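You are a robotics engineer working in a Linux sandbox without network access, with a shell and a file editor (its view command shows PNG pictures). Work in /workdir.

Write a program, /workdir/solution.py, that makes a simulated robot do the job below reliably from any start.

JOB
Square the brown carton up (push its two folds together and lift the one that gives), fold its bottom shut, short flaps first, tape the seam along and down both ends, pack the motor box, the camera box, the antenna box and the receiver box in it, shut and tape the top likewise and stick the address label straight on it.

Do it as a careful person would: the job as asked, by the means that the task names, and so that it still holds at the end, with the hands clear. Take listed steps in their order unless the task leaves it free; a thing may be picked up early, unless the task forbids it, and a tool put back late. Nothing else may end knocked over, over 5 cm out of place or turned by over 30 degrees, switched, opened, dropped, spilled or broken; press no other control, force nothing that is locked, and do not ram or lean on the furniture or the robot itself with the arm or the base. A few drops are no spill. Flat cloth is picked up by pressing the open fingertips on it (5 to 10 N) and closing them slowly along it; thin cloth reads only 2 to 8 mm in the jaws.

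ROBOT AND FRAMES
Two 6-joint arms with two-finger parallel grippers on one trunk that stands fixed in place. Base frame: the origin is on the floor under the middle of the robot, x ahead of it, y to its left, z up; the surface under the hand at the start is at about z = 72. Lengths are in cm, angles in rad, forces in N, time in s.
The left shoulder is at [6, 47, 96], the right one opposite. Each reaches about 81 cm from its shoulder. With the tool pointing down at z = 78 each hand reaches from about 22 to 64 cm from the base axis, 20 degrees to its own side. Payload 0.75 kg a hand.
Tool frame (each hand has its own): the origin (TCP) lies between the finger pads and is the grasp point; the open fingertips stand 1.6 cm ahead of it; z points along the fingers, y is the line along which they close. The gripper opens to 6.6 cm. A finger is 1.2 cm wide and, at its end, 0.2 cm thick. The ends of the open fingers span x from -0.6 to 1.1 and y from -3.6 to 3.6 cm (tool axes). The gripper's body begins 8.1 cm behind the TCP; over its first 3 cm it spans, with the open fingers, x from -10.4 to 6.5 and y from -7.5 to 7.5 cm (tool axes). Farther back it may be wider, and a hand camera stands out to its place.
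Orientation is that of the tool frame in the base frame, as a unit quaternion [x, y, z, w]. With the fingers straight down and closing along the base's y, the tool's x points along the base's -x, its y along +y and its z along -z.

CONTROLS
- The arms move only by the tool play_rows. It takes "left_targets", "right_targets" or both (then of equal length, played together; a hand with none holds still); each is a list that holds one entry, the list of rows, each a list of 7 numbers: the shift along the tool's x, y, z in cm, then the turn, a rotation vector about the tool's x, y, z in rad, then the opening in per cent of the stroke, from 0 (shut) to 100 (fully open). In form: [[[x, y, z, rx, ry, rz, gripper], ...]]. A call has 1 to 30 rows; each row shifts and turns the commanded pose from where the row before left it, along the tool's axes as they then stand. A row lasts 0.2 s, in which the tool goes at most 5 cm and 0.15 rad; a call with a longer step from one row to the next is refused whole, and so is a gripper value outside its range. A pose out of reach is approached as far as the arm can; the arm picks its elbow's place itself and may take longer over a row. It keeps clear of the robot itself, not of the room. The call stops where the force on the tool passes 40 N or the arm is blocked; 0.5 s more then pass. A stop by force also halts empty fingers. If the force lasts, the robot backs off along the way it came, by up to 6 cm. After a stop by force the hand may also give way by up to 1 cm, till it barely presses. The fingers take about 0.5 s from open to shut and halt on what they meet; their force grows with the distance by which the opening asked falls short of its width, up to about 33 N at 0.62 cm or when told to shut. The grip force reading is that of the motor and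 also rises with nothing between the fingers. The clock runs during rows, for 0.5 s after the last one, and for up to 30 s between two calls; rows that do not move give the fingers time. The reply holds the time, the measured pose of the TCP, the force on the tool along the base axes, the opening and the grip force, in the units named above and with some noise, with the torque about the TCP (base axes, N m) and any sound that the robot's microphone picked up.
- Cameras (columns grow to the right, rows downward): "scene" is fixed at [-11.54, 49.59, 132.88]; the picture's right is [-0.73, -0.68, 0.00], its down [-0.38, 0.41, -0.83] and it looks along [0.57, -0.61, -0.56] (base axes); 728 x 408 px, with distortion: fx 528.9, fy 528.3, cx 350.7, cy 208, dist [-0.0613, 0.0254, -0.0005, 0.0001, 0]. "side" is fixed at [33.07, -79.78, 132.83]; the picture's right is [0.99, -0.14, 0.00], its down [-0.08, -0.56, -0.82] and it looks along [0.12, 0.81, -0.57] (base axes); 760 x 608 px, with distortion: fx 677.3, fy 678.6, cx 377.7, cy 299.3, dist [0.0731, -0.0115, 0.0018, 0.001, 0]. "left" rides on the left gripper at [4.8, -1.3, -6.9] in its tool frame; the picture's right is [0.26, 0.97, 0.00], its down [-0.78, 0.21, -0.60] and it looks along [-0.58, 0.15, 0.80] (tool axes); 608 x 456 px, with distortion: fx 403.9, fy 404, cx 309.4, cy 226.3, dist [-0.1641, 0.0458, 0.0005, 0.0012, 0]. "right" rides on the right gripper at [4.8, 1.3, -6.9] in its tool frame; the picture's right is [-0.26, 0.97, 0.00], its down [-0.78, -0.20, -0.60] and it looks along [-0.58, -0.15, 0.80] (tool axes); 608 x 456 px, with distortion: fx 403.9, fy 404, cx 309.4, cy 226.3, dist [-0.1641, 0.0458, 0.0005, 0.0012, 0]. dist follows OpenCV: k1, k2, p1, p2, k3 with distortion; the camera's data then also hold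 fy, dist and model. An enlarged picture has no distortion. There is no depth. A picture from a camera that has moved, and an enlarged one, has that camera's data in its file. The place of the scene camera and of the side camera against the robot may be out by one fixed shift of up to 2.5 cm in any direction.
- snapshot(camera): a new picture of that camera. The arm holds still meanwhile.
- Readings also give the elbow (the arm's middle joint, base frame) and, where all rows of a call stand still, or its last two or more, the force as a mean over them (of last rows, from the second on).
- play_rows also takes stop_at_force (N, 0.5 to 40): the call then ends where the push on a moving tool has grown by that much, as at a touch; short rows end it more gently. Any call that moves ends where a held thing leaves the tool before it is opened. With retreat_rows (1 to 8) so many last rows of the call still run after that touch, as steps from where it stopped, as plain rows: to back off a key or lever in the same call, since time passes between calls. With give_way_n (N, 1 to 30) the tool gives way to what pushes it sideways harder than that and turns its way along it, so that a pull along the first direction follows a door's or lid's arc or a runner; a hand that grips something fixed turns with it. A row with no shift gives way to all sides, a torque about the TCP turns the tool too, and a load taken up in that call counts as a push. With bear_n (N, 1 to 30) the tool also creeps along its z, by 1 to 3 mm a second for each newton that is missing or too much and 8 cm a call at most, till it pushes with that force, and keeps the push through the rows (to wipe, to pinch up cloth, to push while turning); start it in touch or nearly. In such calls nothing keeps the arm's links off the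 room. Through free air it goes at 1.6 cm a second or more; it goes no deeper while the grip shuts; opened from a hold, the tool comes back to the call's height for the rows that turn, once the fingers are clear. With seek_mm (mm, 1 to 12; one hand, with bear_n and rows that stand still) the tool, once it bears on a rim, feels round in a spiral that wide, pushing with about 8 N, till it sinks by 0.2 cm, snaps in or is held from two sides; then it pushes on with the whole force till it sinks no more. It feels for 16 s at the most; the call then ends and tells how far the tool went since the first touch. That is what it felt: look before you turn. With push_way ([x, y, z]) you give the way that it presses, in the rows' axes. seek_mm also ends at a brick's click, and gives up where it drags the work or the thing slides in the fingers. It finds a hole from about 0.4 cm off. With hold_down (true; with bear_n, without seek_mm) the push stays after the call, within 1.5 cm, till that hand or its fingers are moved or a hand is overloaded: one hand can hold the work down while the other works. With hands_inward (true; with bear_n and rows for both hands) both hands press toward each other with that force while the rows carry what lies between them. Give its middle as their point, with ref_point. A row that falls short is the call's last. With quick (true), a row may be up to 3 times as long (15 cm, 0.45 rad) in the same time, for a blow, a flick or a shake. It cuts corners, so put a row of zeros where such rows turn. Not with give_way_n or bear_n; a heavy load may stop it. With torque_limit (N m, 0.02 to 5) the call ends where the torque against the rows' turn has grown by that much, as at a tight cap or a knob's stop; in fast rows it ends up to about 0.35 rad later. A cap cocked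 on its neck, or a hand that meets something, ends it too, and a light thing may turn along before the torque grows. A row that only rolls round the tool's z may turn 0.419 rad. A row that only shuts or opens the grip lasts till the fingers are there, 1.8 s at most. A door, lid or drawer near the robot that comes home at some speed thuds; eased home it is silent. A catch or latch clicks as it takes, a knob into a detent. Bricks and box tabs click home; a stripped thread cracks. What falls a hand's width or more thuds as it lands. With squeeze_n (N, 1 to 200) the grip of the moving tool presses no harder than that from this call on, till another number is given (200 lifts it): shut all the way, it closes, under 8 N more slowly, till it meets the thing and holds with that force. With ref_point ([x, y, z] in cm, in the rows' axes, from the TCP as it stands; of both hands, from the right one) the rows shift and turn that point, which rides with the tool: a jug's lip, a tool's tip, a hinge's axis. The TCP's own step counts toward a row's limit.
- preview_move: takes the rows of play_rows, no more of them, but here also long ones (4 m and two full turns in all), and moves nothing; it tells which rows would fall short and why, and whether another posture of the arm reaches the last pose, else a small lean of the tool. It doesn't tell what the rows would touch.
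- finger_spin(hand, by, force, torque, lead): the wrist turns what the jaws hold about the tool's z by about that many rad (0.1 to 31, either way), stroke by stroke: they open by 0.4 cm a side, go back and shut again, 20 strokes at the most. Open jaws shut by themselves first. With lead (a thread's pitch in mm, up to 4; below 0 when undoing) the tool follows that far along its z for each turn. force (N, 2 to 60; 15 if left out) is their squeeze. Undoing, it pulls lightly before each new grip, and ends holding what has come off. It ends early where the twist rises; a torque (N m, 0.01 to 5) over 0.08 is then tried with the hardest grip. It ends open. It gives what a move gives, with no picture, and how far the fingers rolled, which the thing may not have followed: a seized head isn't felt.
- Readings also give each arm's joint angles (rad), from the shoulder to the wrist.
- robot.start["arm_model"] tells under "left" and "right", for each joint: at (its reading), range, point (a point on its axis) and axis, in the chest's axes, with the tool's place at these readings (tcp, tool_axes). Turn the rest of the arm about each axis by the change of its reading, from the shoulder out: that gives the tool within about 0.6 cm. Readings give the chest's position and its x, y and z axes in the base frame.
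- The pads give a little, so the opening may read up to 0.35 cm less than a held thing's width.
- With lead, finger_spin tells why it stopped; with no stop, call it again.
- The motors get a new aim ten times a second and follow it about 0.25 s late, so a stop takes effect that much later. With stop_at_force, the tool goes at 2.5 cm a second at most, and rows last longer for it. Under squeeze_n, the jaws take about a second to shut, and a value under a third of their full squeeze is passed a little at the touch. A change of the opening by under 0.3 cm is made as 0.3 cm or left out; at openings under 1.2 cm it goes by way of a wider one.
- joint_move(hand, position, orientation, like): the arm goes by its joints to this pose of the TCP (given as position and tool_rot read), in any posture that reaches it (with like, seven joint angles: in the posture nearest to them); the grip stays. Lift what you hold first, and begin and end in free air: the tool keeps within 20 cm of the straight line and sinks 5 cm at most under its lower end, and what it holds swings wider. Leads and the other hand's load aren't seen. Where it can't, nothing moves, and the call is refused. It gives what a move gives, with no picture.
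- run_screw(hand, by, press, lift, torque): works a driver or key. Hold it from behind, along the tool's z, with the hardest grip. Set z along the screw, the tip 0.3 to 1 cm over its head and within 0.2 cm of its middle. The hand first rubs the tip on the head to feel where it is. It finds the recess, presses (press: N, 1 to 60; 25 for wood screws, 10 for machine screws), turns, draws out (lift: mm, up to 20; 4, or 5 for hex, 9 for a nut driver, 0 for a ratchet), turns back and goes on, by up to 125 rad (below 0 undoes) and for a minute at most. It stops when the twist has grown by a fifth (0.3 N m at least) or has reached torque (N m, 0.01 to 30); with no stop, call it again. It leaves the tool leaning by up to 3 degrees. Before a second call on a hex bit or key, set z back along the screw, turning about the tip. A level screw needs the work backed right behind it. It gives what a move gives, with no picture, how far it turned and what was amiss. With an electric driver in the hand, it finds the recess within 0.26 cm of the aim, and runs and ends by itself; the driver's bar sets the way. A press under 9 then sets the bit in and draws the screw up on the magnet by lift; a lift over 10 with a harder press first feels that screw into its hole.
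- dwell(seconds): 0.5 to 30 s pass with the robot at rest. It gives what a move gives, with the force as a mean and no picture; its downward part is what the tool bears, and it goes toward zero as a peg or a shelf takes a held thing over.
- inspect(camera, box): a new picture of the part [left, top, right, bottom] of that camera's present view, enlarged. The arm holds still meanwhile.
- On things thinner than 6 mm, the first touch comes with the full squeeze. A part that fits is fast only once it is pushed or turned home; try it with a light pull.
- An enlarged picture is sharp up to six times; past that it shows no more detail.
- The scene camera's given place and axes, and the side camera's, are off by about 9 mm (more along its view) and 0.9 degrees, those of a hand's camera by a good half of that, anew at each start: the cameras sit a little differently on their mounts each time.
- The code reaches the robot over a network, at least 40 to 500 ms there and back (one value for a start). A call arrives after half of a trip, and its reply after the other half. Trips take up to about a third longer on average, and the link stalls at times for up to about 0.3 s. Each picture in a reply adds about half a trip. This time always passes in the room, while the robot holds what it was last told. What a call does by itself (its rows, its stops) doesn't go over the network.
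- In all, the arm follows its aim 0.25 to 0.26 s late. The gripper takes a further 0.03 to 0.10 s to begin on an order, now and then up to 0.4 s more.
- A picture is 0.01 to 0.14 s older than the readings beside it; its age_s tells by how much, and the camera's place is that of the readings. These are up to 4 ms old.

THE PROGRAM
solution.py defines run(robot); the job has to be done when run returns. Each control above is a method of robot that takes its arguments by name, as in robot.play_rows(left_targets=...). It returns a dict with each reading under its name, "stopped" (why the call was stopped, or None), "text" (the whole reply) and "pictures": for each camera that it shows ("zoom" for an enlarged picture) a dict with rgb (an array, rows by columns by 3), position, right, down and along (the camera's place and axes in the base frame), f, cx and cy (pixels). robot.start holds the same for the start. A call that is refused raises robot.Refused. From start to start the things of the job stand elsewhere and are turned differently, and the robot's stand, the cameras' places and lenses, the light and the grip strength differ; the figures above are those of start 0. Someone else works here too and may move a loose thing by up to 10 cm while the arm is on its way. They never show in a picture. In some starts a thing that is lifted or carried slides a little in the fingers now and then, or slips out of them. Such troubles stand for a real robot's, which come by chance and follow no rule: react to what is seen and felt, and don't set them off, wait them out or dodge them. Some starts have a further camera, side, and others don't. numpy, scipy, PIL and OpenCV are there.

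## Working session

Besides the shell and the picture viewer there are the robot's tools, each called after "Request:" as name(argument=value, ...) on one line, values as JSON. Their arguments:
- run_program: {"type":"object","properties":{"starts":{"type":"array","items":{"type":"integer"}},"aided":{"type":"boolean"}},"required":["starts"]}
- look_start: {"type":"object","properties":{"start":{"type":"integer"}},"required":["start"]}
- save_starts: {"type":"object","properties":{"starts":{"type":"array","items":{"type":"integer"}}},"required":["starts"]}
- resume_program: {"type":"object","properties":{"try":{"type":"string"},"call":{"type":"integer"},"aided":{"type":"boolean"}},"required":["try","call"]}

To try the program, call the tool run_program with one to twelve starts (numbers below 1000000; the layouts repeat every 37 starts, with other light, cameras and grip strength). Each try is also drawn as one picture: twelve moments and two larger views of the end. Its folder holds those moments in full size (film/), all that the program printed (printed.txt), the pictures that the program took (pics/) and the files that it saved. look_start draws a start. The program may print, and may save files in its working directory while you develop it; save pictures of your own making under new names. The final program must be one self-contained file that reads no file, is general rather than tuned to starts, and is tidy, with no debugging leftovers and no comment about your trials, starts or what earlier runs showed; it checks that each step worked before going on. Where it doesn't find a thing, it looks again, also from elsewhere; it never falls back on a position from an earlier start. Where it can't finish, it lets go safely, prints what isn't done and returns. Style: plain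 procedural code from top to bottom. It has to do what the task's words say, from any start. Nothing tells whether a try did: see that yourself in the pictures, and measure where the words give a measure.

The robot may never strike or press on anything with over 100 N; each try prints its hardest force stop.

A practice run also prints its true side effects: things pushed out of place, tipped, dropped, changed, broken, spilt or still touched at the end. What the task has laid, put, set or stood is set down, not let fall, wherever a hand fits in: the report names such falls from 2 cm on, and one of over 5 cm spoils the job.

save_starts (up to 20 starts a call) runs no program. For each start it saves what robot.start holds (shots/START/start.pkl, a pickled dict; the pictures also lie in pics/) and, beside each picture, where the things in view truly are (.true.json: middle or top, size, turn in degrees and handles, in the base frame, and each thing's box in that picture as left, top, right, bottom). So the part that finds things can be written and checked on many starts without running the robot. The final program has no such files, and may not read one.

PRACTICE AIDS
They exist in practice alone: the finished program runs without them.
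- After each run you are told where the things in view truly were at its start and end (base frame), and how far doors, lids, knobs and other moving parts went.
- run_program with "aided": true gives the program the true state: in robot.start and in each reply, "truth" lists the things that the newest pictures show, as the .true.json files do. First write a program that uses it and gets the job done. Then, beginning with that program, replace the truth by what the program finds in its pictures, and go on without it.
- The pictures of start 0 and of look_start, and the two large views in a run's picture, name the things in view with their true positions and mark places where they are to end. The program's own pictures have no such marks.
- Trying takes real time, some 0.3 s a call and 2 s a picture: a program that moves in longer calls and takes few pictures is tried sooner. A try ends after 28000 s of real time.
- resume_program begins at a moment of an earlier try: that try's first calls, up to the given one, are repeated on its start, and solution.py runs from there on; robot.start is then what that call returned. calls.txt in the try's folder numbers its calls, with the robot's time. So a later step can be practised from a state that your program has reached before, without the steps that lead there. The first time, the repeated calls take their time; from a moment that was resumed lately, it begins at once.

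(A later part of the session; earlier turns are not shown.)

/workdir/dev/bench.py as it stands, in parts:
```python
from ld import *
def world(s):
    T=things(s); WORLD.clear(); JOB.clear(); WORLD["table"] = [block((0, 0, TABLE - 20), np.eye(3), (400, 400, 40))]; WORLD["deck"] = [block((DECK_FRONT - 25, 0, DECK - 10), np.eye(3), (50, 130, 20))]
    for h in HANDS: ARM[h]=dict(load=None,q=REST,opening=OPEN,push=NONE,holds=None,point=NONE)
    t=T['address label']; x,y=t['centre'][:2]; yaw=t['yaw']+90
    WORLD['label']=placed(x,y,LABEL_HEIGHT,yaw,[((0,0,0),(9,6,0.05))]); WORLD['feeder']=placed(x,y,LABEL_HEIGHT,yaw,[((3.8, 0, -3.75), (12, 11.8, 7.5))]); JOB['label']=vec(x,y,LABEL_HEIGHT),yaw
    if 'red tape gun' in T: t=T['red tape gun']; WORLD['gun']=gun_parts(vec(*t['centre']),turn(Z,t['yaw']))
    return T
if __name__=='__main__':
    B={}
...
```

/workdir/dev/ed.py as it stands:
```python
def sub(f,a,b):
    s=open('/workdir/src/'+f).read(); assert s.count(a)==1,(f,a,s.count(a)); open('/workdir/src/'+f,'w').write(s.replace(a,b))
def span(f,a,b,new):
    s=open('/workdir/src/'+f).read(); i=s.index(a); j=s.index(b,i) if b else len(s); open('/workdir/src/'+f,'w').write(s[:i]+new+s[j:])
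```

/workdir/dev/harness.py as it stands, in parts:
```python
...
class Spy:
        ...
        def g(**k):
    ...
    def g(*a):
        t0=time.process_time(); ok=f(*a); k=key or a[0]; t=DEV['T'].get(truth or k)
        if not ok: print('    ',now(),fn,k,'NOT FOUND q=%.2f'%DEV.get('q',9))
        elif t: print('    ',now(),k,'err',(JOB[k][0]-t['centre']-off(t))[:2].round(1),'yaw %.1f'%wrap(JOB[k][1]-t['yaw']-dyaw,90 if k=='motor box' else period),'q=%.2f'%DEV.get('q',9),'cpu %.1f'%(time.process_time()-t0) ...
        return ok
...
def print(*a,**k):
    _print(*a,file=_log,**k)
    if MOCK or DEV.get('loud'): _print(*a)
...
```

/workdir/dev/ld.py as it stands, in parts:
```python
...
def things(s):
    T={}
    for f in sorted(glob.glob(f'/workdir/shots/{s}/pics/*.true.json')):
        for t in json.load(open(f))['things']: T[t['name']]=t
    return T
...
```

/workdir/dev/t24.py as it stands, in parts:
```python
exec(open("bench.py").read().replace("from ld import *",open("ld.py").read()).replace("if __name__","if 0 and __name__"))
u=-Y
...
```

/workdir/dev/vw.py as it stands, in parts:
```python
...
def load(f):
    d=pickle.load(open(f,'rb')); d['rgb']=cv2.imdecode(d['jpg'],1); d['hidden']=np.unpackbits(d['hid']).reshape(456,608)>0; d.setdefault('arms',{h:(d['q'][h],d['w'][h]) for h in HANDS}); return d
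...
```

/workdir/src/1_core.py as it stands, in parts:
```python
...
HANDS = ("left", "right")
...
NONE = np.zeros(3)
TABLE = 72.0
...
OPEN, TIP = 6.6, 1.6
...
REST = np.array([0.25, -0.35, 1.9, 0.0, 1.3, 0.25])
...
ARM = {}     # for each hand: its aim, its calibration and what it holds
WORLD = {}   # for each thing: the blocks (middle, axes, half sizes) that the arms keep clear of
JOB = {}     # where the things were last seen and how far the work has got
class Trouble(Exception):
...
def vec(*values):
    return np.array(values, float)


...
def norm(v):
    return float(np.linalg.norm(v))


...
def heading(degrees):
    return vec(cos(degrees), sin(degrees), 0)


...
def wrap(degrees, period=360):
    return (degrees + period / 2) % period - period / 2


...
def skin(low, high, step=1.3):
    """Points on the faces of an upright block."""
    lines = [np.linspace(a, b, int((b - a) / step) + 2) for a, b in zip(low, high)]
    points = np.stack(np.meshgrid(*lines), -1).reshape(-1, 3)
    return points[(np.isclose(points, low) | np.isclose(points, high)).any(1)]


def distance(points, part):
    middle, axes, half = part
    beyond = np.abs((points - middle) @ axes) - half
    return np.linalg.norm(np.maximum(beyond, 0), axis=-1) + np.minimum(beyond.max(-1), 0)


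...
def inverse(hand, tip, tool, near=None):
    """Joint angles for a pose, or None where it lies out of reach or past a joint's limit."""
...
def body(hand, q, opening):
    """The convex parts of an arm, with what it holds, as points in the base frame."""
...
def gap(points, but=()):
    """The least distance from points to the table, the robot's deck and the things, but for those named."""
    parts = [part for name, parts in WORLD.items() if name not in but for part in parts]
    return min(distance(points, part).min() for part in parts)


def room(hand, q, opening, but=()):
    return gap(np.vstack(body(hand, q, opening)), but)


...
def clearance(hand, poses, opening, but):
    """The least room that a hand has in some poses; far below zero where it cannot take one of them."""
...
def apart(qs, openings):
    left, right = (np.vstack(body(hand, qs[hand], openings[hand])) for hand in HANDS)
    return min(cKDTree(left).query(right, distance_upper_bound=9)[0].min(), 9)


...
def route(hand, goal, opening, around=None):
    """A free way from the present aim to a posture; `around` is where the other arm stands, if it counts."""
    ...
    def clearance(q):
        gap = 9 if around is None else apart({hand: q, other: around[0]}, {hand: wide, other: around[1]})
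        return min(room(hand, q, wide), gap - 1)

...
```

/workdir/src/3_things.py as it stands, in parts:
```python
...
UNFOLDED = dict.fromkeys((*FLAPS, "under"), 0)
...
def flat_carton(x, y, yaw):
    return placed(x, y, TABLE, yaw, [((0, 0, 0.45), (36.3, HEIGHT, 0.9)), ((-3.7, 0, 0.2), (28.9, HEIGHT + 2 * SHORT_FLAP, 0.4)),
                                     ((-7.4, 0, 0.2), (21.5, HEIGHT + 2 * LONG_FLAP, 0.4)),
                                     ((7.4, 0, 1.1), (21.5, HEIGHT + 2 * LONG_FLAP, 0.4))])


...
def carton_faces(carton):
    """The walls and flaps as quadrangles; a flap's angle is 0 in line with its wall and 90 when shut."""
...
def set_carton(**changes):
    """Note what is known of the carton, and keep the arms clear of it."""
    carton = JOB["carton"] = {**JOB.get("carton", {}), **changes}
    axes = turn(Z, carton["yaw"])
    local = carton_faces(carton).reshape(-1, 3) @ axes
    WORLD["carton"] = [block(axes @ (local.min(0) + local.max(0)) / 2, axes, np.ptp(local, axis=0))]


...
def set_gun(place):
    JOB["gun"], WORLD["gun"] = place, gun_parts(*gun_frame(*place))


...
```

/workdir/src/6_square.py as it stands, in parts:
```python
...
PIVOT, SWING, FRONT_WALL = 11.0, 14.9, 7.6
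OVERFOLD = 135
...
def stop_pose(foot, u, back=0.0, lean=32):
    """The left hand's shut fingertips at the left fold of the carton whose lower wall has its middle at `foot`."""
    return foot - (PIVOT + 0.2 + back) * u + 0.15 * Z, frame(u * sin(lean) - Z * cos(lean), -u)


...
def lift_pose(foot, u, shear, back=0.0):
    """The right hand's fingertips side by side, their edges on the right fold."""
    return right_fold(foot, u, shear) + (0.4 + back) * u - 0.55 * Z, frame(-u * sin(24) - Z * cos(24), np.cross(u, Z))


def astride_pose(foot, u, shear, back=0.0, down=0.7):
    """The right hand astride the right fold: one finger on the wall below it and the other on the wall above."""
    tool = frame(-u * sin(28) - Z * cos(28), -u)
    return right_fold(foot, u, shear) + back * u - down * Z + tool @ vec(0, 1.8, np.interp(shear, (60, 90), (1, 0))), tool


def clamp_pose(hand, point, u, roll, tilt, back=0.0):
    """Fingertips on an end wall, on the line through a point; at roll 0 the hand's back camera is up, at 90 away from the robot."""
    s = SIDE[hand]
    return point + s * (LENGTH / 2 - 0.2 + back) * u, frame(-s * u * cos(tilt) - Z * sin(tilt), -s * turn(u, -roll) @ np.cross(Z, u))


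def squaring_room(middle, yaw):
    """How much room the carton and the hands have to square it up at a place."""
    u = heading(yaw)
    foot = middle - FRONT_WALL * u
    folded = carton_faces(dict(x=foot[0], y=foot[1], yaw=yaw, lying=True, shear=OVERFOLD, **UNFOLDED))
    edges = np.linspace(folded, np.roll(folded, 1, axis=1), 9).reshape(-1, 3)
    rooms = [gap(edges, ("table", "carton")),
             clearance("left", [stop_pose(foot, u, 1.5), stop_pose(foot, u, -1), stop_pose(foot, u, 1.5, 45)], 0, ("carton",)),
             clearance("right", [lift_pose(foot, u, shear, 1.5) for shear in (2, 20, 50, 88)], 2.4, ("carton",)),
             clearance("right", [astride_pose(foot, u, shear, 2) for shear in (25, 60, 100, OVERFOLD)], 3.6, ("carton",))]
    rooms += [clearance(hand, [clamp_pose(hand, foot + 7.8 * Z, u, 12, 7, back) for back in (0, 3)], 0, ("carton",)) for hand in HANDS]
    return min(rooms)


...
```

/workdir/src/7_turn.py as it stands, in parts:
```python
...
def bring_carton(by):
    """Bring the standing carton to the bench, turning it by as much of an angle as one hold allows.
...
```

```bash
cd /workdir/dev; cat > t35.py <<'P'
import pickle,glob,os,numpy as np
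for d in sorted(glob.glob('/workdir/runs/1[23]*')):
    if not os.path.exists(d+'/ck_look_round1.pkl'): continue
    fs=sorted(glob.glob(d+'/view_*.pkl')); last={}; out=[]
    for f in fs:
        v=pickle.load(open(f,'rb'))
        for n in ('red tape gun','address label','motor box','camera box','antenna box','receiver box'):
            t=v['truth'].get(n)
            if not t: continue
            c=np.array(t['centre'])
            if n in last:
                dd=np.linalg.norm((c-last[n][0])[:2])
                if 2.5<dd<12 and abs(c[2]-last[n][0][2])<0.3: out.append('%s@%d %.1f y%.0f'%(n[:8],v['n'],dd,t['yaw']-last[n][1]))
            last[n]=c,t['yaw']
    print(os.path.basename(d),out)
P
python3 t35.py | cut -c1-220; cat t29.py
```

```text
124_start10 []
124_start12 []
124_start15 []
124_start17 ['antenna @75 6.2 y-1', 'motor bo@592 9.7 y95', 'camera b@592 4.9 y94', 'antenna @592 10.7 y-266', 'receiver@592 5.8 y94', 'motor bo@625 5.1 y74', 'camera b@625 4.9 y75', 'antenna @625 8.1 y75', 'receiver@625
124_start20 ['antenna @80 6.1 y-18']
124_start21 []
124_start23 ['motor bo@63 8.9 y2', 'red tape@129 3.4 y5', 'motor bo@693 9.6 y107', 'camera b@693 7.1 y107', 'antenna @693 11.0 y-254', 'receiver@693 6.4 y-253', 'motor bo@706 4.1 y71', 'camera b@706 6.1 y72', 'antenna @7
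124_start24 []
124_start27 ['motor bo@925 10.6 y-257', 'camera b@925 5.9 y103', 'antenna @925 10.5 y102', 'receiver@925 5.0 y102', 'motor bo@940 4.6 y75', 'camera b@940 6.7 y75', 'antenna @940 6.2 y75', 'receiver@940 6.6 y76']
124_start28 ['motor bo@700 10.4 y-256', 'camera b@700 6.6 y103', 'antenna @700 11.1 y-257', 'receiver@700 5.6 y102', 'motor bo@732 5.6 y72', 'camera b@732 5.1 y73', 'antenna @732 8.0 y73', 'receiver@732 6.1 y73']
124_start31 []
124_start33 ['receiver@96 4.2 y-4']
127_start0 ['red tape@294 3.7 y1', 'motor bo@506 4.5 y19', 'camera b@506 4.5 y17', 'motor bo@520 4.0 y-18', 'camera b@520 4.2 y-17', 'receiver@577 9.7 y1', 'motor bo@638 4.1 y17', 'camera b@638 4.6 y19', 'antenna @638 7.
127_start10 ['motor bo@614 10.9 y101', 'camera b@614 7.7 y101', 'antenna @614 10.2 y100', 'receiver@614 4.3 y-260', 'motor bo@627 4.1 y67', 'camera b@627 6.9 y67', 'antenna @627 5.6 y67', 'receiver@627 6.1 y67']
127_start11 ['motor bo@43 5.1 y1']
127_start12 ['motor bo@623 9.6 y-256', 'camera b@623 7.8 y-257', 'antenna @623 9.3 y103', 'receiver@623 5.6 y103', 'motor bo@638 3.1 y75', 'camera b@638 6.4 y75', 'antenna @638 8.4 y75', 'receiver@638 8.8 y75']
127_start13 []
127_start14 ['motor bo@599 10.0 y-257', 'camera b@599 2.6 y103', 'receiver@599 8.1 y103', 'motor bo@632 7.3 y71', 'camera b@632 4.8 y70', 'antenna @632 6.9 y71', 'receiver@632 3.8 y71']
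127_start15 ['motor bo@683 5.9 y101', 'camera b@683 5.7 y-258', 'receiver@683 11.5 y102', 'motor bo@696 6.6 y66', 'camera b@696 3.9 y65', 'antenna @696 7.1 y65', 'receiver@696 4.8 y65']
127_start16 ['motor bo@75 5.6 y-1', 'motor bo@641 3.5 y86', 'camera b@641 8.0 y88', 'antenna @641 8.4 y87', 'receiver@641 9.0 y89', 'motor bo@657 3.7 y21', 'antenna @657 5.3 y21', 'receiver@657 3.9 y-339', 'motor bo@670 
127_start20 ['antenna @78 6.1 y-19']
127_start21 ['motor bo@781 3.5 y-279', 'camera b@781 9.6 y81', 'antenna @781 7.0 y82', 'receiver@781 9.2 y83', 'motor bo@797 4.9 y24', 'antenna @797 6.9 y-336', 'receiver@797 5.4 y24', 'motor bo@810 4.1 y73', 'camera b@8
127_start23 ['antenna @44 5.9 y-2']
127_start33 ['receiver@91 4.3 y0']
135_start0 ['motor bo@623 10.3 y-256', 'camera b@623 7.2 y-256', 'antenna @623 9.7 y-257', 'receiver@623 5.8 y104', 'motor bo@635 3.3 y74', 'camera b@635 6.6 y74', 'antenna @635 8.0 y75', 'receiver@635 8.9 y74']
135_start11 []
135_start13 []
135_start15 ['motor bo@30 5.1 y-2', 'motor bo@638 2.9 y2', 'camera b@638 3.1 y1', 'antenna @638 2.8 y2', 'receiver@638 3.0 y2', 'motor bo@683 2.6 y7', 'camera b@683 3.5 y6', 'receiver@683 3.2 y7', 'motor bo@758 3.1 y6', 
135_start20 ['antenna @77 6.1 y-20']
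135_start23 ['red tape@523 3.2 y12', 'motor bo@591 9.4 y103', 'camera b@591 6.1 y104', 'antenna @591 11.1 y-257', 'receiver@591 6.4 y-256', 'motor bo@605 4.1 y74', 'camera b@605 6.4 y74', 'antenna @605 7.5 y75', 'receive
135_start24 ['antenna @57 4.1 y0', 'antenna @63 3.5 y-1', 'motor bo@611 3.8 y79', 'camera b@611 10.8 y79', 'antenna @611 6.4 y79', 'receiver@611 10.5 y79', 'motor bo@627 5.4 y28', 'camera b@627 2.8 y-332', 'antenna @627 
135_start3 []
135_start31 []
135_start33 ['receiver@80 6.0 y-3']
135_start6 ['motor bo@608 8.2 y102', 'camera b@608 5.5 y-258', 'antenna @608 11.3 y-258', 'receiver@608 8.0 y-258', 'motor bo@621 4.8 y72', 'camera b@621 4.8 y72', 'antenna @621 8.3 y72', 'receiver@621 7.2 y72']
135_start8 ['motor bo@633 3.0 y-282', 'camera b@633 7.4 y77', 'antenna @633 7.7 y77', 'receiver@633 8.7 y77', 'motor bo@649 4.6 y26', 'antenna @649 6.7 y26', 'receiver@649 4.9 y-334', 'motor bo@664 6.0 y74', 'camera b@66
136_start11 ['motor bo@558 10.1 y-252', 'camera b@558 5.8 y108', 'receiver@558 6.5 y107', 'motor bo@571 6.6 y77', 'camera b@571 6.3 y79', 'antenna @571 7.7 y79', 'receiver@571 5.2 y78']
136_start13 ['receiver@30 7.2 y-5', 'receiver@42 6.3 y-14', 'camera b@634 2.8 y8', 'antenna @634 3.7 y8', 'receiver@634 3.8 y8', 'antenna @670 3.1 y7', 'receiver@670 3.2 y7', 'receiver@706 2.7 y7', 'antenna @777 2.7 y9',
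136_start15 ['motor bo@549 11.1 y108', 'camera b@549 8.1 y-251', 'antenna @549 10.1 y109', 'receiver@549 4.9 y109', 'motor bo@562 4.9 y-282', 'camera b@562 8.2 y79', 'antenna @562 6.4 y78', 'receiver@562 7.7 y77']
136_start18 ['motor bo@693 9.9 y108', 'camera b@693 4.4 y110', 'receiver@693 8.3 y108', 'motor bo@708 6.9 y75', 'camera b@708 5.8 y76', 'antenna @708 6.9 y75', 'receiver@708 5.1 y77']
136_start19 []
136_start20 ['antenna @79 6.1 y-20']
136_start22 ['red tape@106 8.2 y12', 'receiver@561 2.5 y10']
136_start27 []
136_start3 ['antenna @30 6.3 y2', 'antenna @500 2.7 y8', 'receiver@500 2.8 y8', 'antenna @535 3.0 y6', 'receiver@535 3.2 y7', 'antenna @570 3.2 y10', 'receiver@570 3.4 y10', 'camera b@602 2.8 y4', 'antenna @602 3.0 y4', 
136_start30 []
136_start31 []
136_start33 ['receiver@78 5.9 y-7', 'antenna @582 3.4 y11', 'receiver@582 3.4 y11', 'camera b@624 2.7 y12', 'antenna @624 3.8 y13', 'receiver@624 3.9 y13', 'antenna @702 2.9 y11', 'receiver@702 3.0 y11']
from vw import *
E=[]
for run in sorted(glob.glob('/workdir/runs/135_*')):
    fs=sorted(glob.glob(run+'/view_*.pkl')); prev=None; out=[]
    for f in fs[16:]:
        d=pickle.load(open(f,'rb'))
        if d['hand']!='right' or d['ARM']['right']['holds']: continue
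        if abs(d['w']['right']-4.5)<0.3 and d['eye'][2]<92 and d['eye'][1]<-30 and 'gun' in d['WORLD']:
            a,b=load(prev),load(f); ARM.update(b['ARM']); t=b['truth']['red tape gun']; t0=time.time()
            ok=find_gun([a],a['job']['gun'][0],14.4)
            if ok:
                place,q=fit_gun([a,b],*JOB['gun']); tot,c=agreement([b],gun_layers(*gun_frame(*place))[:1])
                out.append('%s %.0f up%d cl %.2f/%d'%((place[0]-t['centre'])[:2].round(1),place[1]-t['yaw'],place[2],tot/(c+1),c))
            else: out.append('NF')
        prev=f
    print(run[-7:],*out,sep=' | ')
print(time.time()-t0)
V={int(f[-8:-4]):load(f) for f in sorted(glob.glob('/workdir/runs/135_start33/view_*.pkl')) if 340<int(f[-8:-4])<380}; ARM.update(V[350]['ARM'])
for ns,m,r in (((350,352,354),(45,-55),31),((357,),(45,-85),20),((350,),(45,-85),20),((350,352,357),(45,-85),20)):
    print(ns,find_gun([V[n] for n in ns],vec(*m,72),r),JOB['gun'])
```

```bash
cd /workdir/dev; cat > t36.py <<'P'
import pickle,glob,sys
last=None
for f in sorted(glob.glob('/workdir/runs/%s/view_*.pkl'%sys.argv[1])):
    v=pickle.load(open(f,'rb')); t=v['truth'].get(sys.argv[2]); c=v['truth'].get('brown carton')
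    if t and (t['centre'],t['yaw'])!=last and t['centre'][2]<float(sys.argv[3]): print(v['n'],v['t'],t['centre'],t['yaw'],t['at'],'carton',c['centre'],c['yaw']); last=t['centre'],t['yaw']
P
python3 t36.py 136_start22 'red tape gun' 76; cd ..; W=130 dev/lg 136_start22 open_up1 stand_up1; cat runs/136_start22/printed.txt | tail -20
```

```text
2 2.8 [42.3, -39.4, 74.9] -19.0 2.8 carton [33.5, 2.5, 72.2] -82.0
106 209.2 [44.1, -47.4, 74.9] -7.0 209.2 carton [39.3, -15.8, 72.2] -90.0
123 241.1 [45.0, -47.4, 74.9] -6.0 241.1 carton [39.6, -14.4, 72.2] -91.0
236 494.7 [43.3, -39.0, 74.9] -20.0 494.7 carton [31.5, -9.4, 84.6] -92.0
321 671.3 [43.4, -38.9, 74.9] -19.0 671.3 carton [46.6, -8.9, 84.6] 94.0
CHECKPOINT open_up1 call 88 t=174.2 real=330
179.8 flat carton err [ 0.1 -0.2] yaw -0.9 q=0.97 
196.4 flat carton err [ 0.1 -0.3] yaw -0.8 q=0.98 
209.2 flat carton err [ 0.1 -0.3] yaw -0.3 q=0.98 
carton [39.6, -14.4, 72.2] -91.0 0 Bb~-0.1 Fb=0.1 Lb=0 Rb=0
END fold_flaps2 t 1317.1 calls 608 real 1225 
 fold_flaps2@533 : the flaps do not stay folded 
 fold_flaps2@590 centre_carton>bring_carton>twist_carton: no free way for the arms 
 fold_flaps2@597 centre_carton>bring_carton>twist_carton: no free way for the arms 
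 fold_flaps2@604 centre_carton>bring_carton>twist_carton: no free way for the arms
```

View /workdir/runs/136_start22/film.png

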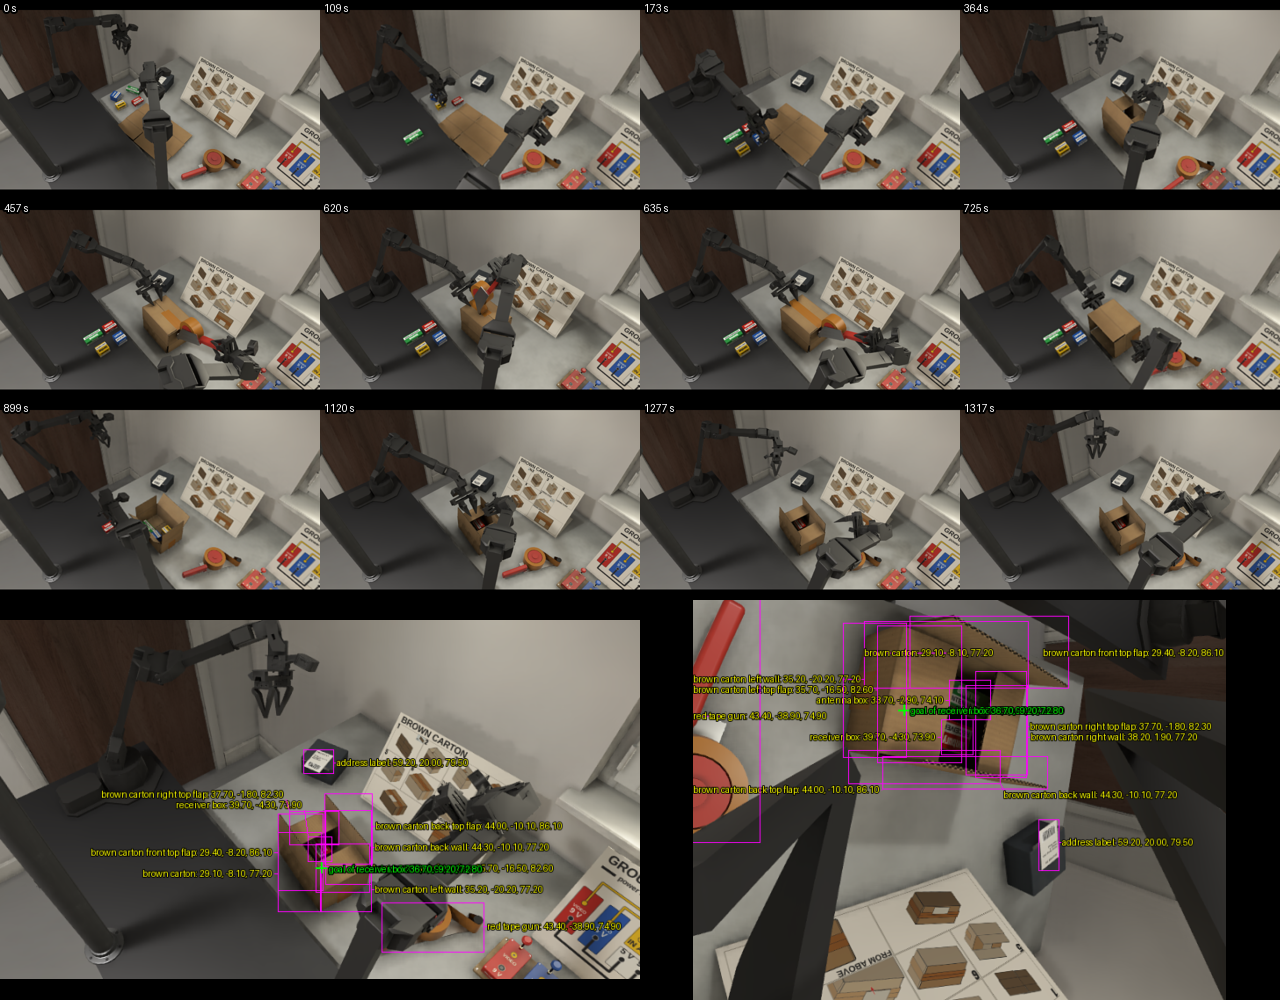

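```bash
cd /workdir/dev; cat bench.py | head -30; cat > t37.py <<'P'
exec(open('bench.py').read().split('if __name__')[0].replace('from ld import *',''))
def parts(middle,yaw):
    u = heading(yaw); foot = middle - FRONT_WALL * u
    folded = carton_faces(dict(x=foot[0], y=foot[1], yaw=yaw, lying=True, shear=OVERFOLD, **UNFOLDED))
    edges = np.linspace(folded, np.roll(folded, 1, axis=1), 9).reshape(-1, 3)
    flat=np.vstack([m+skin(-h,h,2)@a.T for m,a,h in flat_carton(*middle[:2],yaw)])
    return np.round([gap(flat,('table','carton')),gap(edges, ("table", "carton")),
             clearance("left", [stop_pose(foot, u, 1.5), stop_pose(foot, u, -1), stop_pose(foot, u, 1.5, 45)], 0, ("carton",)),
             clearance("right", [lift_pose(foot, u, shear, 1.5) for shear in (2, 20, 50, 88)], 2.4, ("carton",)),
             clearance("right", [astride_pose(foot, u, shear, 2) for shear in (25, 60, 100, OVERFOLD)], 3.6, ("carton",))]+[clearance(hand, [clamp_pose(hand, foot + 7.8 * Z, u, 12, 7, back) for back in (0, 3)], 0, ("carton",)) for hand in HANDS],1)
for s in range(37):
    world(s)
    goals = [(vec(x, y, TABLE), yaw) for x in (39.5, 37.5, 41.5) for y in range(-16, -35, -2) for yaw in (-90, -83, -97)]
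    rooms = [min(squaring_room(*goal), 3) for goal in goals]; g=goals[np.argmax([r-0.15*abs(p[0]-39.5)-0.04*abs(y+90) for r,(p,y) in zip(rooms,goals)])]
    if max(rooms)<1.6: print(s,'%.1f'%max(rooms),g[0][:2],g[1],parts(*g),'gun',things(s)['red tape gun']['centre'],things(s)['red tape gun']['yaw'])
P
./ex t37.py
```

```text
from ld import *
def world(s):
    T=things(s); WORLD.clear(); JOB.clear(); WORLD["table"] = [block((0, 0, TABLE - 20), np.eye(3), (400, 400, 40))]; WORLD["deck"] = [block((DECK_FRONT - 25, 0, DECK - 10), np.eye(3), (50, 130, 20))]
    for h in HANDS: ARM[h]=dict(load=None,q=REST,opening=OPEN,push=NONE,holds=None,point=NONE)
    t=T['address label']; x,y=t['centre'][:2]; yaw=t['yaw']+90
    WORLD['label']=placed(x,y,LABEL_HEIGHT,yaw,[((0,0,0),(9,6,0.05))]); WORLD['feeder']=placed(x,y,LABEL_HEIGHT,yaw,[((3.8, 0, -3.75), (12, 11.8, 7.5))]); JOB['label']=vec(x,y,LABEL_HEIGHT),yaw
    if 'red tape gun' in T: t=T['red tape gun']; WORLD['gun']=gun_parts(vec(*t['centre']),turn(Z,t['yaw']))
    return T
if __name__=='__main__':
    B={}
    for s in range(37): world(s); choose_bench(); B.setdefault(tuple(JOB['bench'][:2].astype(int).tolist()),[]).append(s)
    print(B)Traceback (most recent call last):
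  File "<string>", line 3, in <module>
    exec(compile(open('t37.py').read().replace('from ld import *',''),'t37.py','exec'))
    ~~~~^^^^^^^^^^^^^^^^^^^^^^^^^^^^^^^^^^^^^^^^^^^^^^^^^^^^^^^^^^^^^^^^^^^^^^^^^^^^^^^
  File "t37.py", line 15, in <module>
    if max(rooms)<1.6: print(s,'%.1f'%max(rooms),g[0][:2],g[1],parts(*g),'gun',things(s)['red tape gun']['centre'],things(s)['red tape gun']['yaw'])
                                                                               ~~~~~~~~~^^^^^^^^^^^^^^^^
KeyError: 'red tape gun'
```

```bash
cd /workdir/dev; sed -i "s/,'gun',things(s)\['red tape gun'\]\['centre'\],things(s)\['red tape gun'\]\['yaw'\])/,'gun',[things(s).get('red tape gun',{}).get(k) for k in('centre','yaw')])/" t37.py; ./ex t37.py; python3 -c "
from ld import *
print([s for s in range(37) if 'red tape gun' not in things(s)])"
```

```text
30 1.3 [ 37.5 -30. ] -83 [ 2.7  1.3  2.1 12.8 13.2  5.7 11.4] gun [None, None]
[0, 1, 2, 3, 4, 5, 6, 7, 8, 9, 10, 11, 12, 13, 14, 15, 16, 17, 18, 19, 20, 21, 22, 23, 24, 25, 26, 27, 28, 29, 30, 31, 32, 33, 34, 35, 36]
```

```bash
cd /workdir/dev; cat > worlds.py <<'P'
import pickle,glob
def worlds():
    W={}
    for f in sorted(glob.glob('/workdir/runs/*/ck_*.pkl'),key=lambda f:int(f.split('/')[3].split('_')[0])):
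        if not re.search('ck_(survey|park_box1|open_up1)',f): continue
        s=int(f.split('/')[3].split('start')[1])%37; c=pickle.load(open(f,'rb'))
        if all(k in c['WORLD'] for k in('gun','leaflet','feeder')) and 'red tape gun' in c['T']: W[s]=c
    return dict(sorted(W.items()))
def enter(c):
    WORLD.clear(); JOB.clear(); WORLD.update({k:c['WORLD'][k] for k in('table','deck','leaflet','feeder','label') if k in c['WORLD']}); JOB['label']=c['JOB']['label']
    for h in HANDS: ARM[h]=dict(load=None,q=REST,opening=OPEN,push=NONE,holds=None,point=NONE)
    t=c['T']['red tape gun']; set_gun((vec(*t['centre']),t['yaw'],1))
P
cat > t37.py <<'P'
exec(open('worlds.py').read())
def parts(middle,yaw):
    u = heading(yaw); foot = middle - FRONT_WALL * u
    folded = carton_faces(dict(x=foot[0], y=foot[1], yaw=yaw, lying=True, shear=OVERFOLD, **UNFOLDED))
    edges = np.linspace(folded, np.roll(folded, 1, axis=1), 9).reshape(-1, 3)
    flat=np.vstack([m+skin(-h,h,2)@a.T for m,a,h in flat_carton(*middle[:2],yaw)])
    return np.round([gap(flat,('table','carton')),gap(edges, ("table", "carton")),
             clearance("left", [stop_pose(foot, u, 1.5), stop_pose(foot, u, -1), stop_pose(foot, u, 1.5, 45)], 0, ("carton",)),
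             clearance("right", [lift_pose(foot, u, shear, 1.5) for shear in (2, 20, 50, 88)], 2.4, ("carton",)),
             clearance("right", [astride_pose(foot, u, shear, 2) for shear in (25, 60, 100, OVERFOLD)], 3.6, ("carton",))]+[clearance(hand, [clamp_pose(hand, foot + 7.8 * Z, u, 12, 7, back) for back in (0, 3)], 0, ("carton",)) for hand in HANDS],1)
W=worlds(); print(list(W))
for s,c in W.items():
    enter(c)
    goals = [(vec(x, y, TABLE), yaw) for x in (39.5, 37.5, 41.5) for y in range(-16, -35, -2) for yaw in (-90, -83, -97)]
    rooms = [min(squaring_room(*goal), 3) for goal in goals]; g=goals[np.argmax([r-0.15*abs(p[0]-39.5)-0.04*abs(y+90) for r,(p,y) in zip(rooms,goals)])]
    if max(rooms)<2 or parts(*g)[0]<1: print(s,'%.1f'%max(rooms),g[0][:2],g[1],parts(*g),'gun',JOB['gun'][0][:2],JOB['gun'][1])
P
./ex t37.py
```

```text
[0, 1, 2, 3, 4, 5, 6, 7, 8, 9, 10, 11, 12, 13, 14, 15, 16, 17, 18, 19, 20, 21, 22, 23, 24, 27, 28, 30, 31, 33]
2 1.3 [ 37.5 -22. ] -90 [4.9 4.4 1.3 1.3 5.3 3.3 2.8] gun [ 43.9 -52.8] 5.0
6 1.1 [ 39.5 -16. ] -90 [2.2 6.6 5.6 1.1 5.2 9.6 2.7] gun [ 48.  -43.2] 6.0
7 1.4 [ 37.5 -24. ] -90 [1.9 3.2 1.4 1.8 5.7 3.9 3. ] gun [ 47.1 -51.7] 17.0
10 1.3 [ 39.5 -22. ] -90 [5.7 4.3 1.2 0.9 4.  1.9 2. ] gun [ 43.9 -52.8] 5.0
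12 1.1 [ 37.5 -22. ] -90 [3.6 4.9 2.7 1.1 4.5 3.6 3.1] gun [ 44.1 -49.9] -7.0
13 1.0 [ 37.5 -22. ] -90 [-0.1  3.8  1.   1.1  5.5  1.   1.8] gun [ 47.  -47.5] 15.0
14 1.1 [ 37.5 -22. ] -90 [-1.3  4.6  1.4  1.1  5.4  3.9  1.5] gun [ 46.9 -46.4] 17.0
15 0.1 [ 39.5 -16. ] -90 [2.7 2.2 0.1 0.2 4.4 3.1 2.8] gun [ 46.  -42.8] -14.0
18 1.1 [ 37.5 -16. ] -97 [0.5 4.5 5.6 1.1 5.8 2.  2.3] gun [ 43.9 -42.8] 5.0
20 0.5 [ 39.5 -22. ] -90 [6.2 5.2 2.1 0.4 4.  1.  2. ] gun [ 41.6 -52.2] -16.0
22 -0.3 [ 39.5 -28. ] -90 [-1.3  2.  11.5  3.1  2.  11.7 -0.4] gun [ 42.3 -39.4] -19.0
23 0.0 [ 37.5 -18. ] -97 [0.7 4.5 1.1 0.7 3.7 0.  1.3] gun [ 42.2 -46.2] 29.0
24 1.9 [ 37.5 -16. ] -90 [4.9 4.9 2.2 1.9 5.9 2.9 3.1] gun [ 54.  -45.2] -9.0
27 0.5 [ 37.5 -26. ] -90 [2.9 4.2 1.1 0.7 3.8 0.5 2.3] gun [ 44.2 -55.7] 26.0
30 0.2 [ 39.5 -16. ] -83 [ 0.2  0.2  0.9  6.7 10.3  5.8  7.3] gun [ 41.2 -59.2] -1.0
31 0.9 [ 37.5 -20. ] -97 [2.7 4.5 2.1 0.9 5.1 1.5 3.1] gun [ 42.3 -47.7] -14.0
```

```bash
cd /workdir; python3 - <<'P'
import sys; sys.path.insert(0,'dev')
from ed import *
sub('6_square.py','''    rooms = [gap(edges, ("table", "carton")),
''','''    sheet = np.vstack([centre + skin(-half, half, 3) @ axes.T for centre, axes, half in flat_carton(*middle[:2], yaw)])
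    rooms = [gap(edges, ("table", "carton")), 2 * gap(sheet, ("table", "carton")),
''')
sub('6_square.py','range(-16, -35, -2)','range(-10, -35, -2)')
P
cd dev; sed -i 's/range(-16, -35, -2)/range(-10, -35, -2)/' t37.py; time ./ex t37.py
```

```text
[0, 1, 2, 3, 4, 5, 6, 7, 8, 9, 10, 11, 12, 13, 14, 15, 16, 17, 18, 19, 20, 21, 22, 23, 24, 27, 28, 30, 31, 33]
2 1.3 [ 37.5 -22. ] -90 [4.9 4.4 1.3 1.3 5.3 3.3 2.8] gun [ 43.9 -52.8] 5.0
7 1.4 [ 37.5 -24. ] -90 [1.9 3.2 1.4 1.8 5.7 3.9 3. ] gun [ 47.1 -51.7] 17.0
10 1.3 [ 39.5 -22. ] -90 [5.7 4.3 1.2 0.9 4.  1.9 2. ] gun [ 43.9 -52.8] 5.0
12 1.1 [ 37.5 -22. ] -90 [3.6 4.9 2.7 1.1 4.5 3.6 3.1] gun [ 44.1 -49.9] -7.0
13 0.5 [ 39.5 -22. ] -90 [-0.1  3.8  1.   1.1  3.7  0.6  0.3] gun [ 47.  -47.5] 15.0
14 1.3 [ 37.5 -10. ] -83 [2.3 1.3 2.1 4.5 6.3 5.7 3.3] gun [ 46.9 -46.4] 17.0
15 1.9 [ 39.5 -10. ] -83 [3.9 2.  1.9 2.2 5.  6.3 2.2] gun [ 46.  -42.8] -14.0
18 1.3 [ 37.5 -12. ] -90 [4.9 4.6 1.5 1.3 5.3 3.4 2.8] gun [ 43.9 -42.8] 5.0
20 0.5 [ 39.5 -22. ] -90 [6.2 5.2 2.1 0.4 4.  1.  2. ] gun [ 41.6 -52.2] -16.0
22 1.1 [ 37.5 -10. ] -97 [2.7 3.4 1.5 1.1 5.5 5.5 3.1] gun [ 42.3 -39.4] -19.0
23 0.0 [ 37.5 -18. ] -97 [0.7 4.5 1.1 0.7 3.7 0.  1.3] gun [ 42.2 -46.2] 29.0
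24 1.9 [ 37.5 -16. ] -90 [4.9 4.9 2.2 1.9 5.9 2.9 3.1] gun [ 54.  -45.2] -9.0
27 0.5 [ 37.5 -26. ] -90 [2.9 4.2 1.1 0.7 3.8 0.5 2.3] gun [ 44.2 -55.7] 26.0
30 1.3 [ 37.5 -12. ] -83 [ 1.5  1.3  3.6 10.8 12.9  5.7 11. ] gun [ 41.2 -59.2] -1.0
31 1.3 [ 37.5 -10. ] -83 [2.7 1.3 1.8 3.7 6.7 5.7 3.6] gun [ 42.3 -47.7] -14.0
real	1m5.887s
user	1m5.870s
sys	0m0.098s
```

```bash
cd /workdir; W=150 dev/lg 136_start22 fold_flaps2 | tail -22; W=150 dev/lg 136_start19 fold_flaps2 | grep -B3 "no free way" | head -8; cd dev; cat > t38.py <<'P'
from vw import *
run,n=sys.argv[1],int(sys.argv[2])
f=[f for f in sorted(glob.glob(f'/workdir/runs/{run}/view_*.pkl')) if int(f[-8:-4])<=n][-1]
v=load(f); ARM.update(v['ARM']); WORLD.update(v['WORLD']); JOB.update(v['job']); 
if len(sys.argv)>3: set_carton(**eval('dict(%s)'%sys.argv[3]))
print(JOB['carton'],JOB['bench'])
def reach(t):
    g={h:(inverse(h,tip,tool),op) for h,(tip,tool,op,_) in t.items()}
    for h in HANDS: print(h,t[h][0].round(1),'room at goal',room(h,*g[h]),{k:round(min(distance(np.vstack(body(h,*g[h])),p).min() for p in ps),1) for k,ps in WORLD.items()},'now',room(h,ARM[h]['q'],OPEN),'route',route(h,*g[h]) is not None)
    print('apart',apart({h:g[h][0] for h in HANDS},{h:6.2 for h in HANDS}))
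    raise SystemExit
bring_carton(wrap(-90 - JOB["carton"]["yaw"] - 30) + 30)
P
./ex t38.py 136_start22 597
```

```text
1131.3 carton x 36.5 y -9.0 yaw -96.5 N3 R95 F9 L95 err [ 0.3 -0.3 0. ] yaw -0.5 q=0.92
1157.9 carton x 37.1 y -9.6 yaw -99.1 N3 R95 F9 L95 err [ 0.4 -0.5 0. ] yaw -0.1 q=0.92
twist [81. -1. 9.] {'left': (50, 50), 'right': (70, 70)} [np.float64(0.19), np.float64(0.14)]
tw eased plan 90.0 true-plan 1.0 hands-aim 2.0 span -0.0 mid err [-0.1 -0. -0.4] mid [35.9 -8. 79.8] true [35.8 -7.9 77.2]
1184.2 carton x 36.2 y -8.2 yaw -88.7 N3 R95 F9 L95 err [ 0.3 -0.4 0. ] yaw 0.3 q=0.92
1215.1 carton x 36.5 y -8.7 yaw -92.3 N3 R95 F9 L95 err [ 0.3 -0.4 0. ] yaw -0.3 q=0.92
1240.5 carton x 37.0 y -9.3 yaw -95.4 N3 R95 F9 L95 err [ 0.3 -0.5 0. ] yaw -0.4 q=0.92
1267.8 carton x 37.1 y -9.6 yaw -97.8 N3 R95 F9 L95 err [ 0.4 -0.4 0. ] yaw 0.2 q=0.92
twist [82. -1. 8.] {'left': (50, 50), 'right': (50, 50)} [0.2, np.float64(0.15)]
TROUBLE 1267.8 call 590 fold_flaps:1659 > centre_carton:1567 > bring_carton:1555 > twist_carton:1518 > reach:492 > travel:2352 > travel:474 no free wa
fold flaps: no free way for the arms
1285.5 carton x 37.1 y -9.7 yaw -97.6 N3 R95 F9 L95 err [ 0.4 -0.6 0. ] yaw 0.4 q=0.92
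twist [82. -1. 8.] {'left': (50, 50), 'right': (50, 50)} [0.2, np.float64(0.16)]
TROUBLE 1285.5 call 597 fold_flaps:1659 > centre_carton:1567 > bring_carton:1555 > twist_carton:1518 > reach:492 > travel:2352 > travel:474 no free wa
fold flaps: no free way for the arms
1302.2 carton x 37.1 y -9.7 yaw -97.8 N3 R95 F9 L95 err [ 0.4 -0.6 0. ] yaw 0.2 q=0.93
twist [82. -1. 8.] {'left': (50, 50), 'right': (50, 50)} [0.2, np.float64(0.16)]
TROUBLE 1302.2 call 604 fold_flaps:1659 > centre_carton:1567 > bring_carton:1555 > twist_carton:1518 > reach:492 > travel:2352 > travel:474 no free wa
fold flaps: no free way for the arms
carton [29.1, -8.1, 77.2] 82.0 90 Bt=4.4 Ft=4.3 Lt=79.8 Rt=83.6
Stopped, because no free way for the arms. Not done: shutting the top, taping the top, sticking the label on.
CHECKPOINT end call 608 t=1317.1 real=1225
1031.5 carton x 39.9 y -11.4 yaw -97.5 N3 R95 F3 L95 err [ 0.7 -0.1 0. ] yaw -0.5 q=0.91
twist [83. -1. 7.] {'left': (50, 50), 'right': (50, 50)} [np.float64(0.03), 0.2]
TROUBLE 1031.5 call 507 fold_flaps:1659 > centre_carton:1567 > bring_carton:1555 > twist_carton:1518 > reach:492 > travel:2352 > travel:474 no free wa
fold flaps: no free way for the arms
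1047.8 carton x 39.8 y -11.3 yaw -97.4 N3 R95 F3 L95 err [0.6 0. 0. ] yaw -0.4 q=0.90
twist [83. -1. 7.] {'left': (50, 50), 'right': (50, 50)} [np.float64(0.04), 0.2]
TROUBLE 1047.8 call 514 fold_flaps:1659 > centre_carton:1567 > bring_carton:1555 > twist_carton:1518 > reach:492 > travel:2352 > travel:474 no free wa
fold flaps: no free way for the arms
{'x': np.float64(37.053212898010116), 'y': np.float64(-9.585525453720425), 'yaw': np.float64(-97.84356384312287), 'lying': False, 'shear': 90, 'near': np.float64(3.0), 'right': np.int64(95), 'far': np.float64(9.0), 'left': np.int64(95), 'under': 90, 'match': np.float32(22750.473)} [36. -8. 72.]
   twist [82. -1.  8.] {'left': (50, 50), 'right': (50, 50)} [0.2, np.float64(0.15)]Traceback (most recent call last):
  File "<string>", line 3, in <module>
    exec(compile(open('t38.py').read().replace('from ld import *',''),'t38.py','exec'))
    ~~~~^^^^^^^^^^^^^^^^^^^^^^^^^^^^^^^^^^^^^^^^^^^^^^^^^^^^^^^^^^^^^^^^^^^^^^^^^^^^^^^
  File "t38.py", line 12, in <module>
    bring_carton(wrap(-90 - JOB["carton"]["yaw"] - 30) + 30)
    ~~~~~~~~~~~~^^^^^^^^^^^^^^^^^^^^^^^^^^^^^^^^^^^^^^^^^^^^
  File "/workdir/src/7_turn.py", line 167, in bring_carton
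    if twist_carton(twist, goal, 9 if JOB["carton"]["under"] else 5):
       ~~~~~~~~~~~~^^^^^^^^^^^^^^^^^^^^^^^^^^^^^^^^^^^^^^^^^^^^^^^^^
  File "/workdir/src/7_turn.py", line 130, in twist_carton
    reach(stage(0, 3, 0, 5))
    ~~~~~^^^^^^^^^^^^^^^^^^^
  File "/workdir/src/1_core.py", line 492, in reach
    travel({hand: (inverse(hand, tip, tool), ARM[hand]["opening"] if opening is None else opening)
    ~~~~~~^^^^^^^^^^^^^^^^^^^^^^^^^^^^^^^^^^^^^^^^^^^^^^^^^^^^^^^^^^^^^^^^^^^^^^^^^^^^^^^^^^^^^^^^
            for hand, (tip, tool, opening, _) in targets.items()})
            ^^^^^^^^^^^^^^^^^^^^^^^^^^^^^^^^^^^^^^^^^^^^^^^^^^^^^^
  File "/workdir/src/1_core.py", line 474, in travel
    raise Trouble("no free way for the arms")
ld.Trouble: no free way for the arms
```

```bash
cd /workdir/dev; sed -i 's/^bring_carton(wrap/bring_carton.__globals__["reach"]=reach\nbring_carton(wrap/' t38.py; ./ex t38.py 136_start22 597 | tail -3;  ./ex t38.py 136_start19 507 | tail -3; ls ../runs/136_start19/view_05* | head -3; ./ex t32.py 2>&1 | tail -3; cat t32.py
```

```text
left [46.   2.  85.2] room at goal 1.7769533367715145 {'table': np.float64(12.9), 'deck': np.float64(22.8), 'label': np.float64(10.8), 'feeder': np.float64(12.3), 'carton': np.float64(1.8), 'leaflet': np.float64(16.2), 'gun': np.float64(35.4)} now 14.758474112651257 route True
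right [ 28.1 -21.2  85.2] room at goal 1.776953336771518 {'table': np.float64(12.9), 'deck': np.float64(4.2), 'label': np.float64(45.3), 'feeder': np.float64(45.6), 'carton': np.float64(1.8), 'leaflet': np.float64(40.1), 'gun': np.float64(12.8)} now 14.390436843418344 route False
apart 9
left [47.4  1.3 85.2] room at goal 1.7821052354988307 {'table': np.float64(12.9), 'deck': np.float64(23.9), 'label': np.float64(8.6), 'feeder': np.float64(8.6), 'carton': np.float64(1.8), 'leaflet': np.float64(23.4), 'gun': np.float64(42.8)} now 15.504629048467173 route True
right [ 31.1 -22.8  85.2] room at goal 1.7821052354988112 {'table': np.float64(12.9), 'deck': np.float64(6.1), 'label': np.float64(39.5), 'feeder': np.float64(37.3), 'carton': np.float64(1.8), 'leaflet': np.float64(34.8), 'gun': np.float64(19.7)} now 15.513645914776877 route False
apart 9
../runs/136_start19/view_0506.pkl
../runs/136_start19/view_0507.pkl
../runs/136_start19/view_0513.pkl
    T=pickle.load(open(fs[1],'rb'))['truth']; M=np.array(T['brown carton inside top']['centre']); u=heading(-90+wrap(T['brown carton']['yaw']+90,180)); v=np.cross(Z,u)
                                                         ~^^^^^^^^^^^^^^^^^^^^^^^^^^^
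KeyError: 'brown carton inside top'
from vw import *
for r in sorted(glob.glob('/workdir/runs/13[56]*')):
    f=r+'/ck_fold_flaps2.pkl'
    if not os.path.exists(f): continue
    c=pickle.load(open(f,'rb')); n=c['n']; fs=[f for f in sorted(glob.glob(r+'/view_*.pkl')) if int(f[-8:-4])>n]
    T=pickle.load(open(fs[1],'rb'))['truth']; M=np.array(T['brown carton inside top']['centre']); u=heading(-90+wrap(T['brown carton']['yaw']+90,180)); v=np.cross(Z,u)
    T2=pickle.load(open(fs[3],'rb'))['truth']
    print(r[-11:],*['%s %.1f,%.1f,%.0f'%(b[:3],(T[b]['centre']-M)@u,(T[b]['centre']-M)@v,wrap(T[b]['yaw']-bearing(u),90)) for b in BOXES],[T2['brown carton %s top flap'%s]['now'] for s in('left','right')])
```

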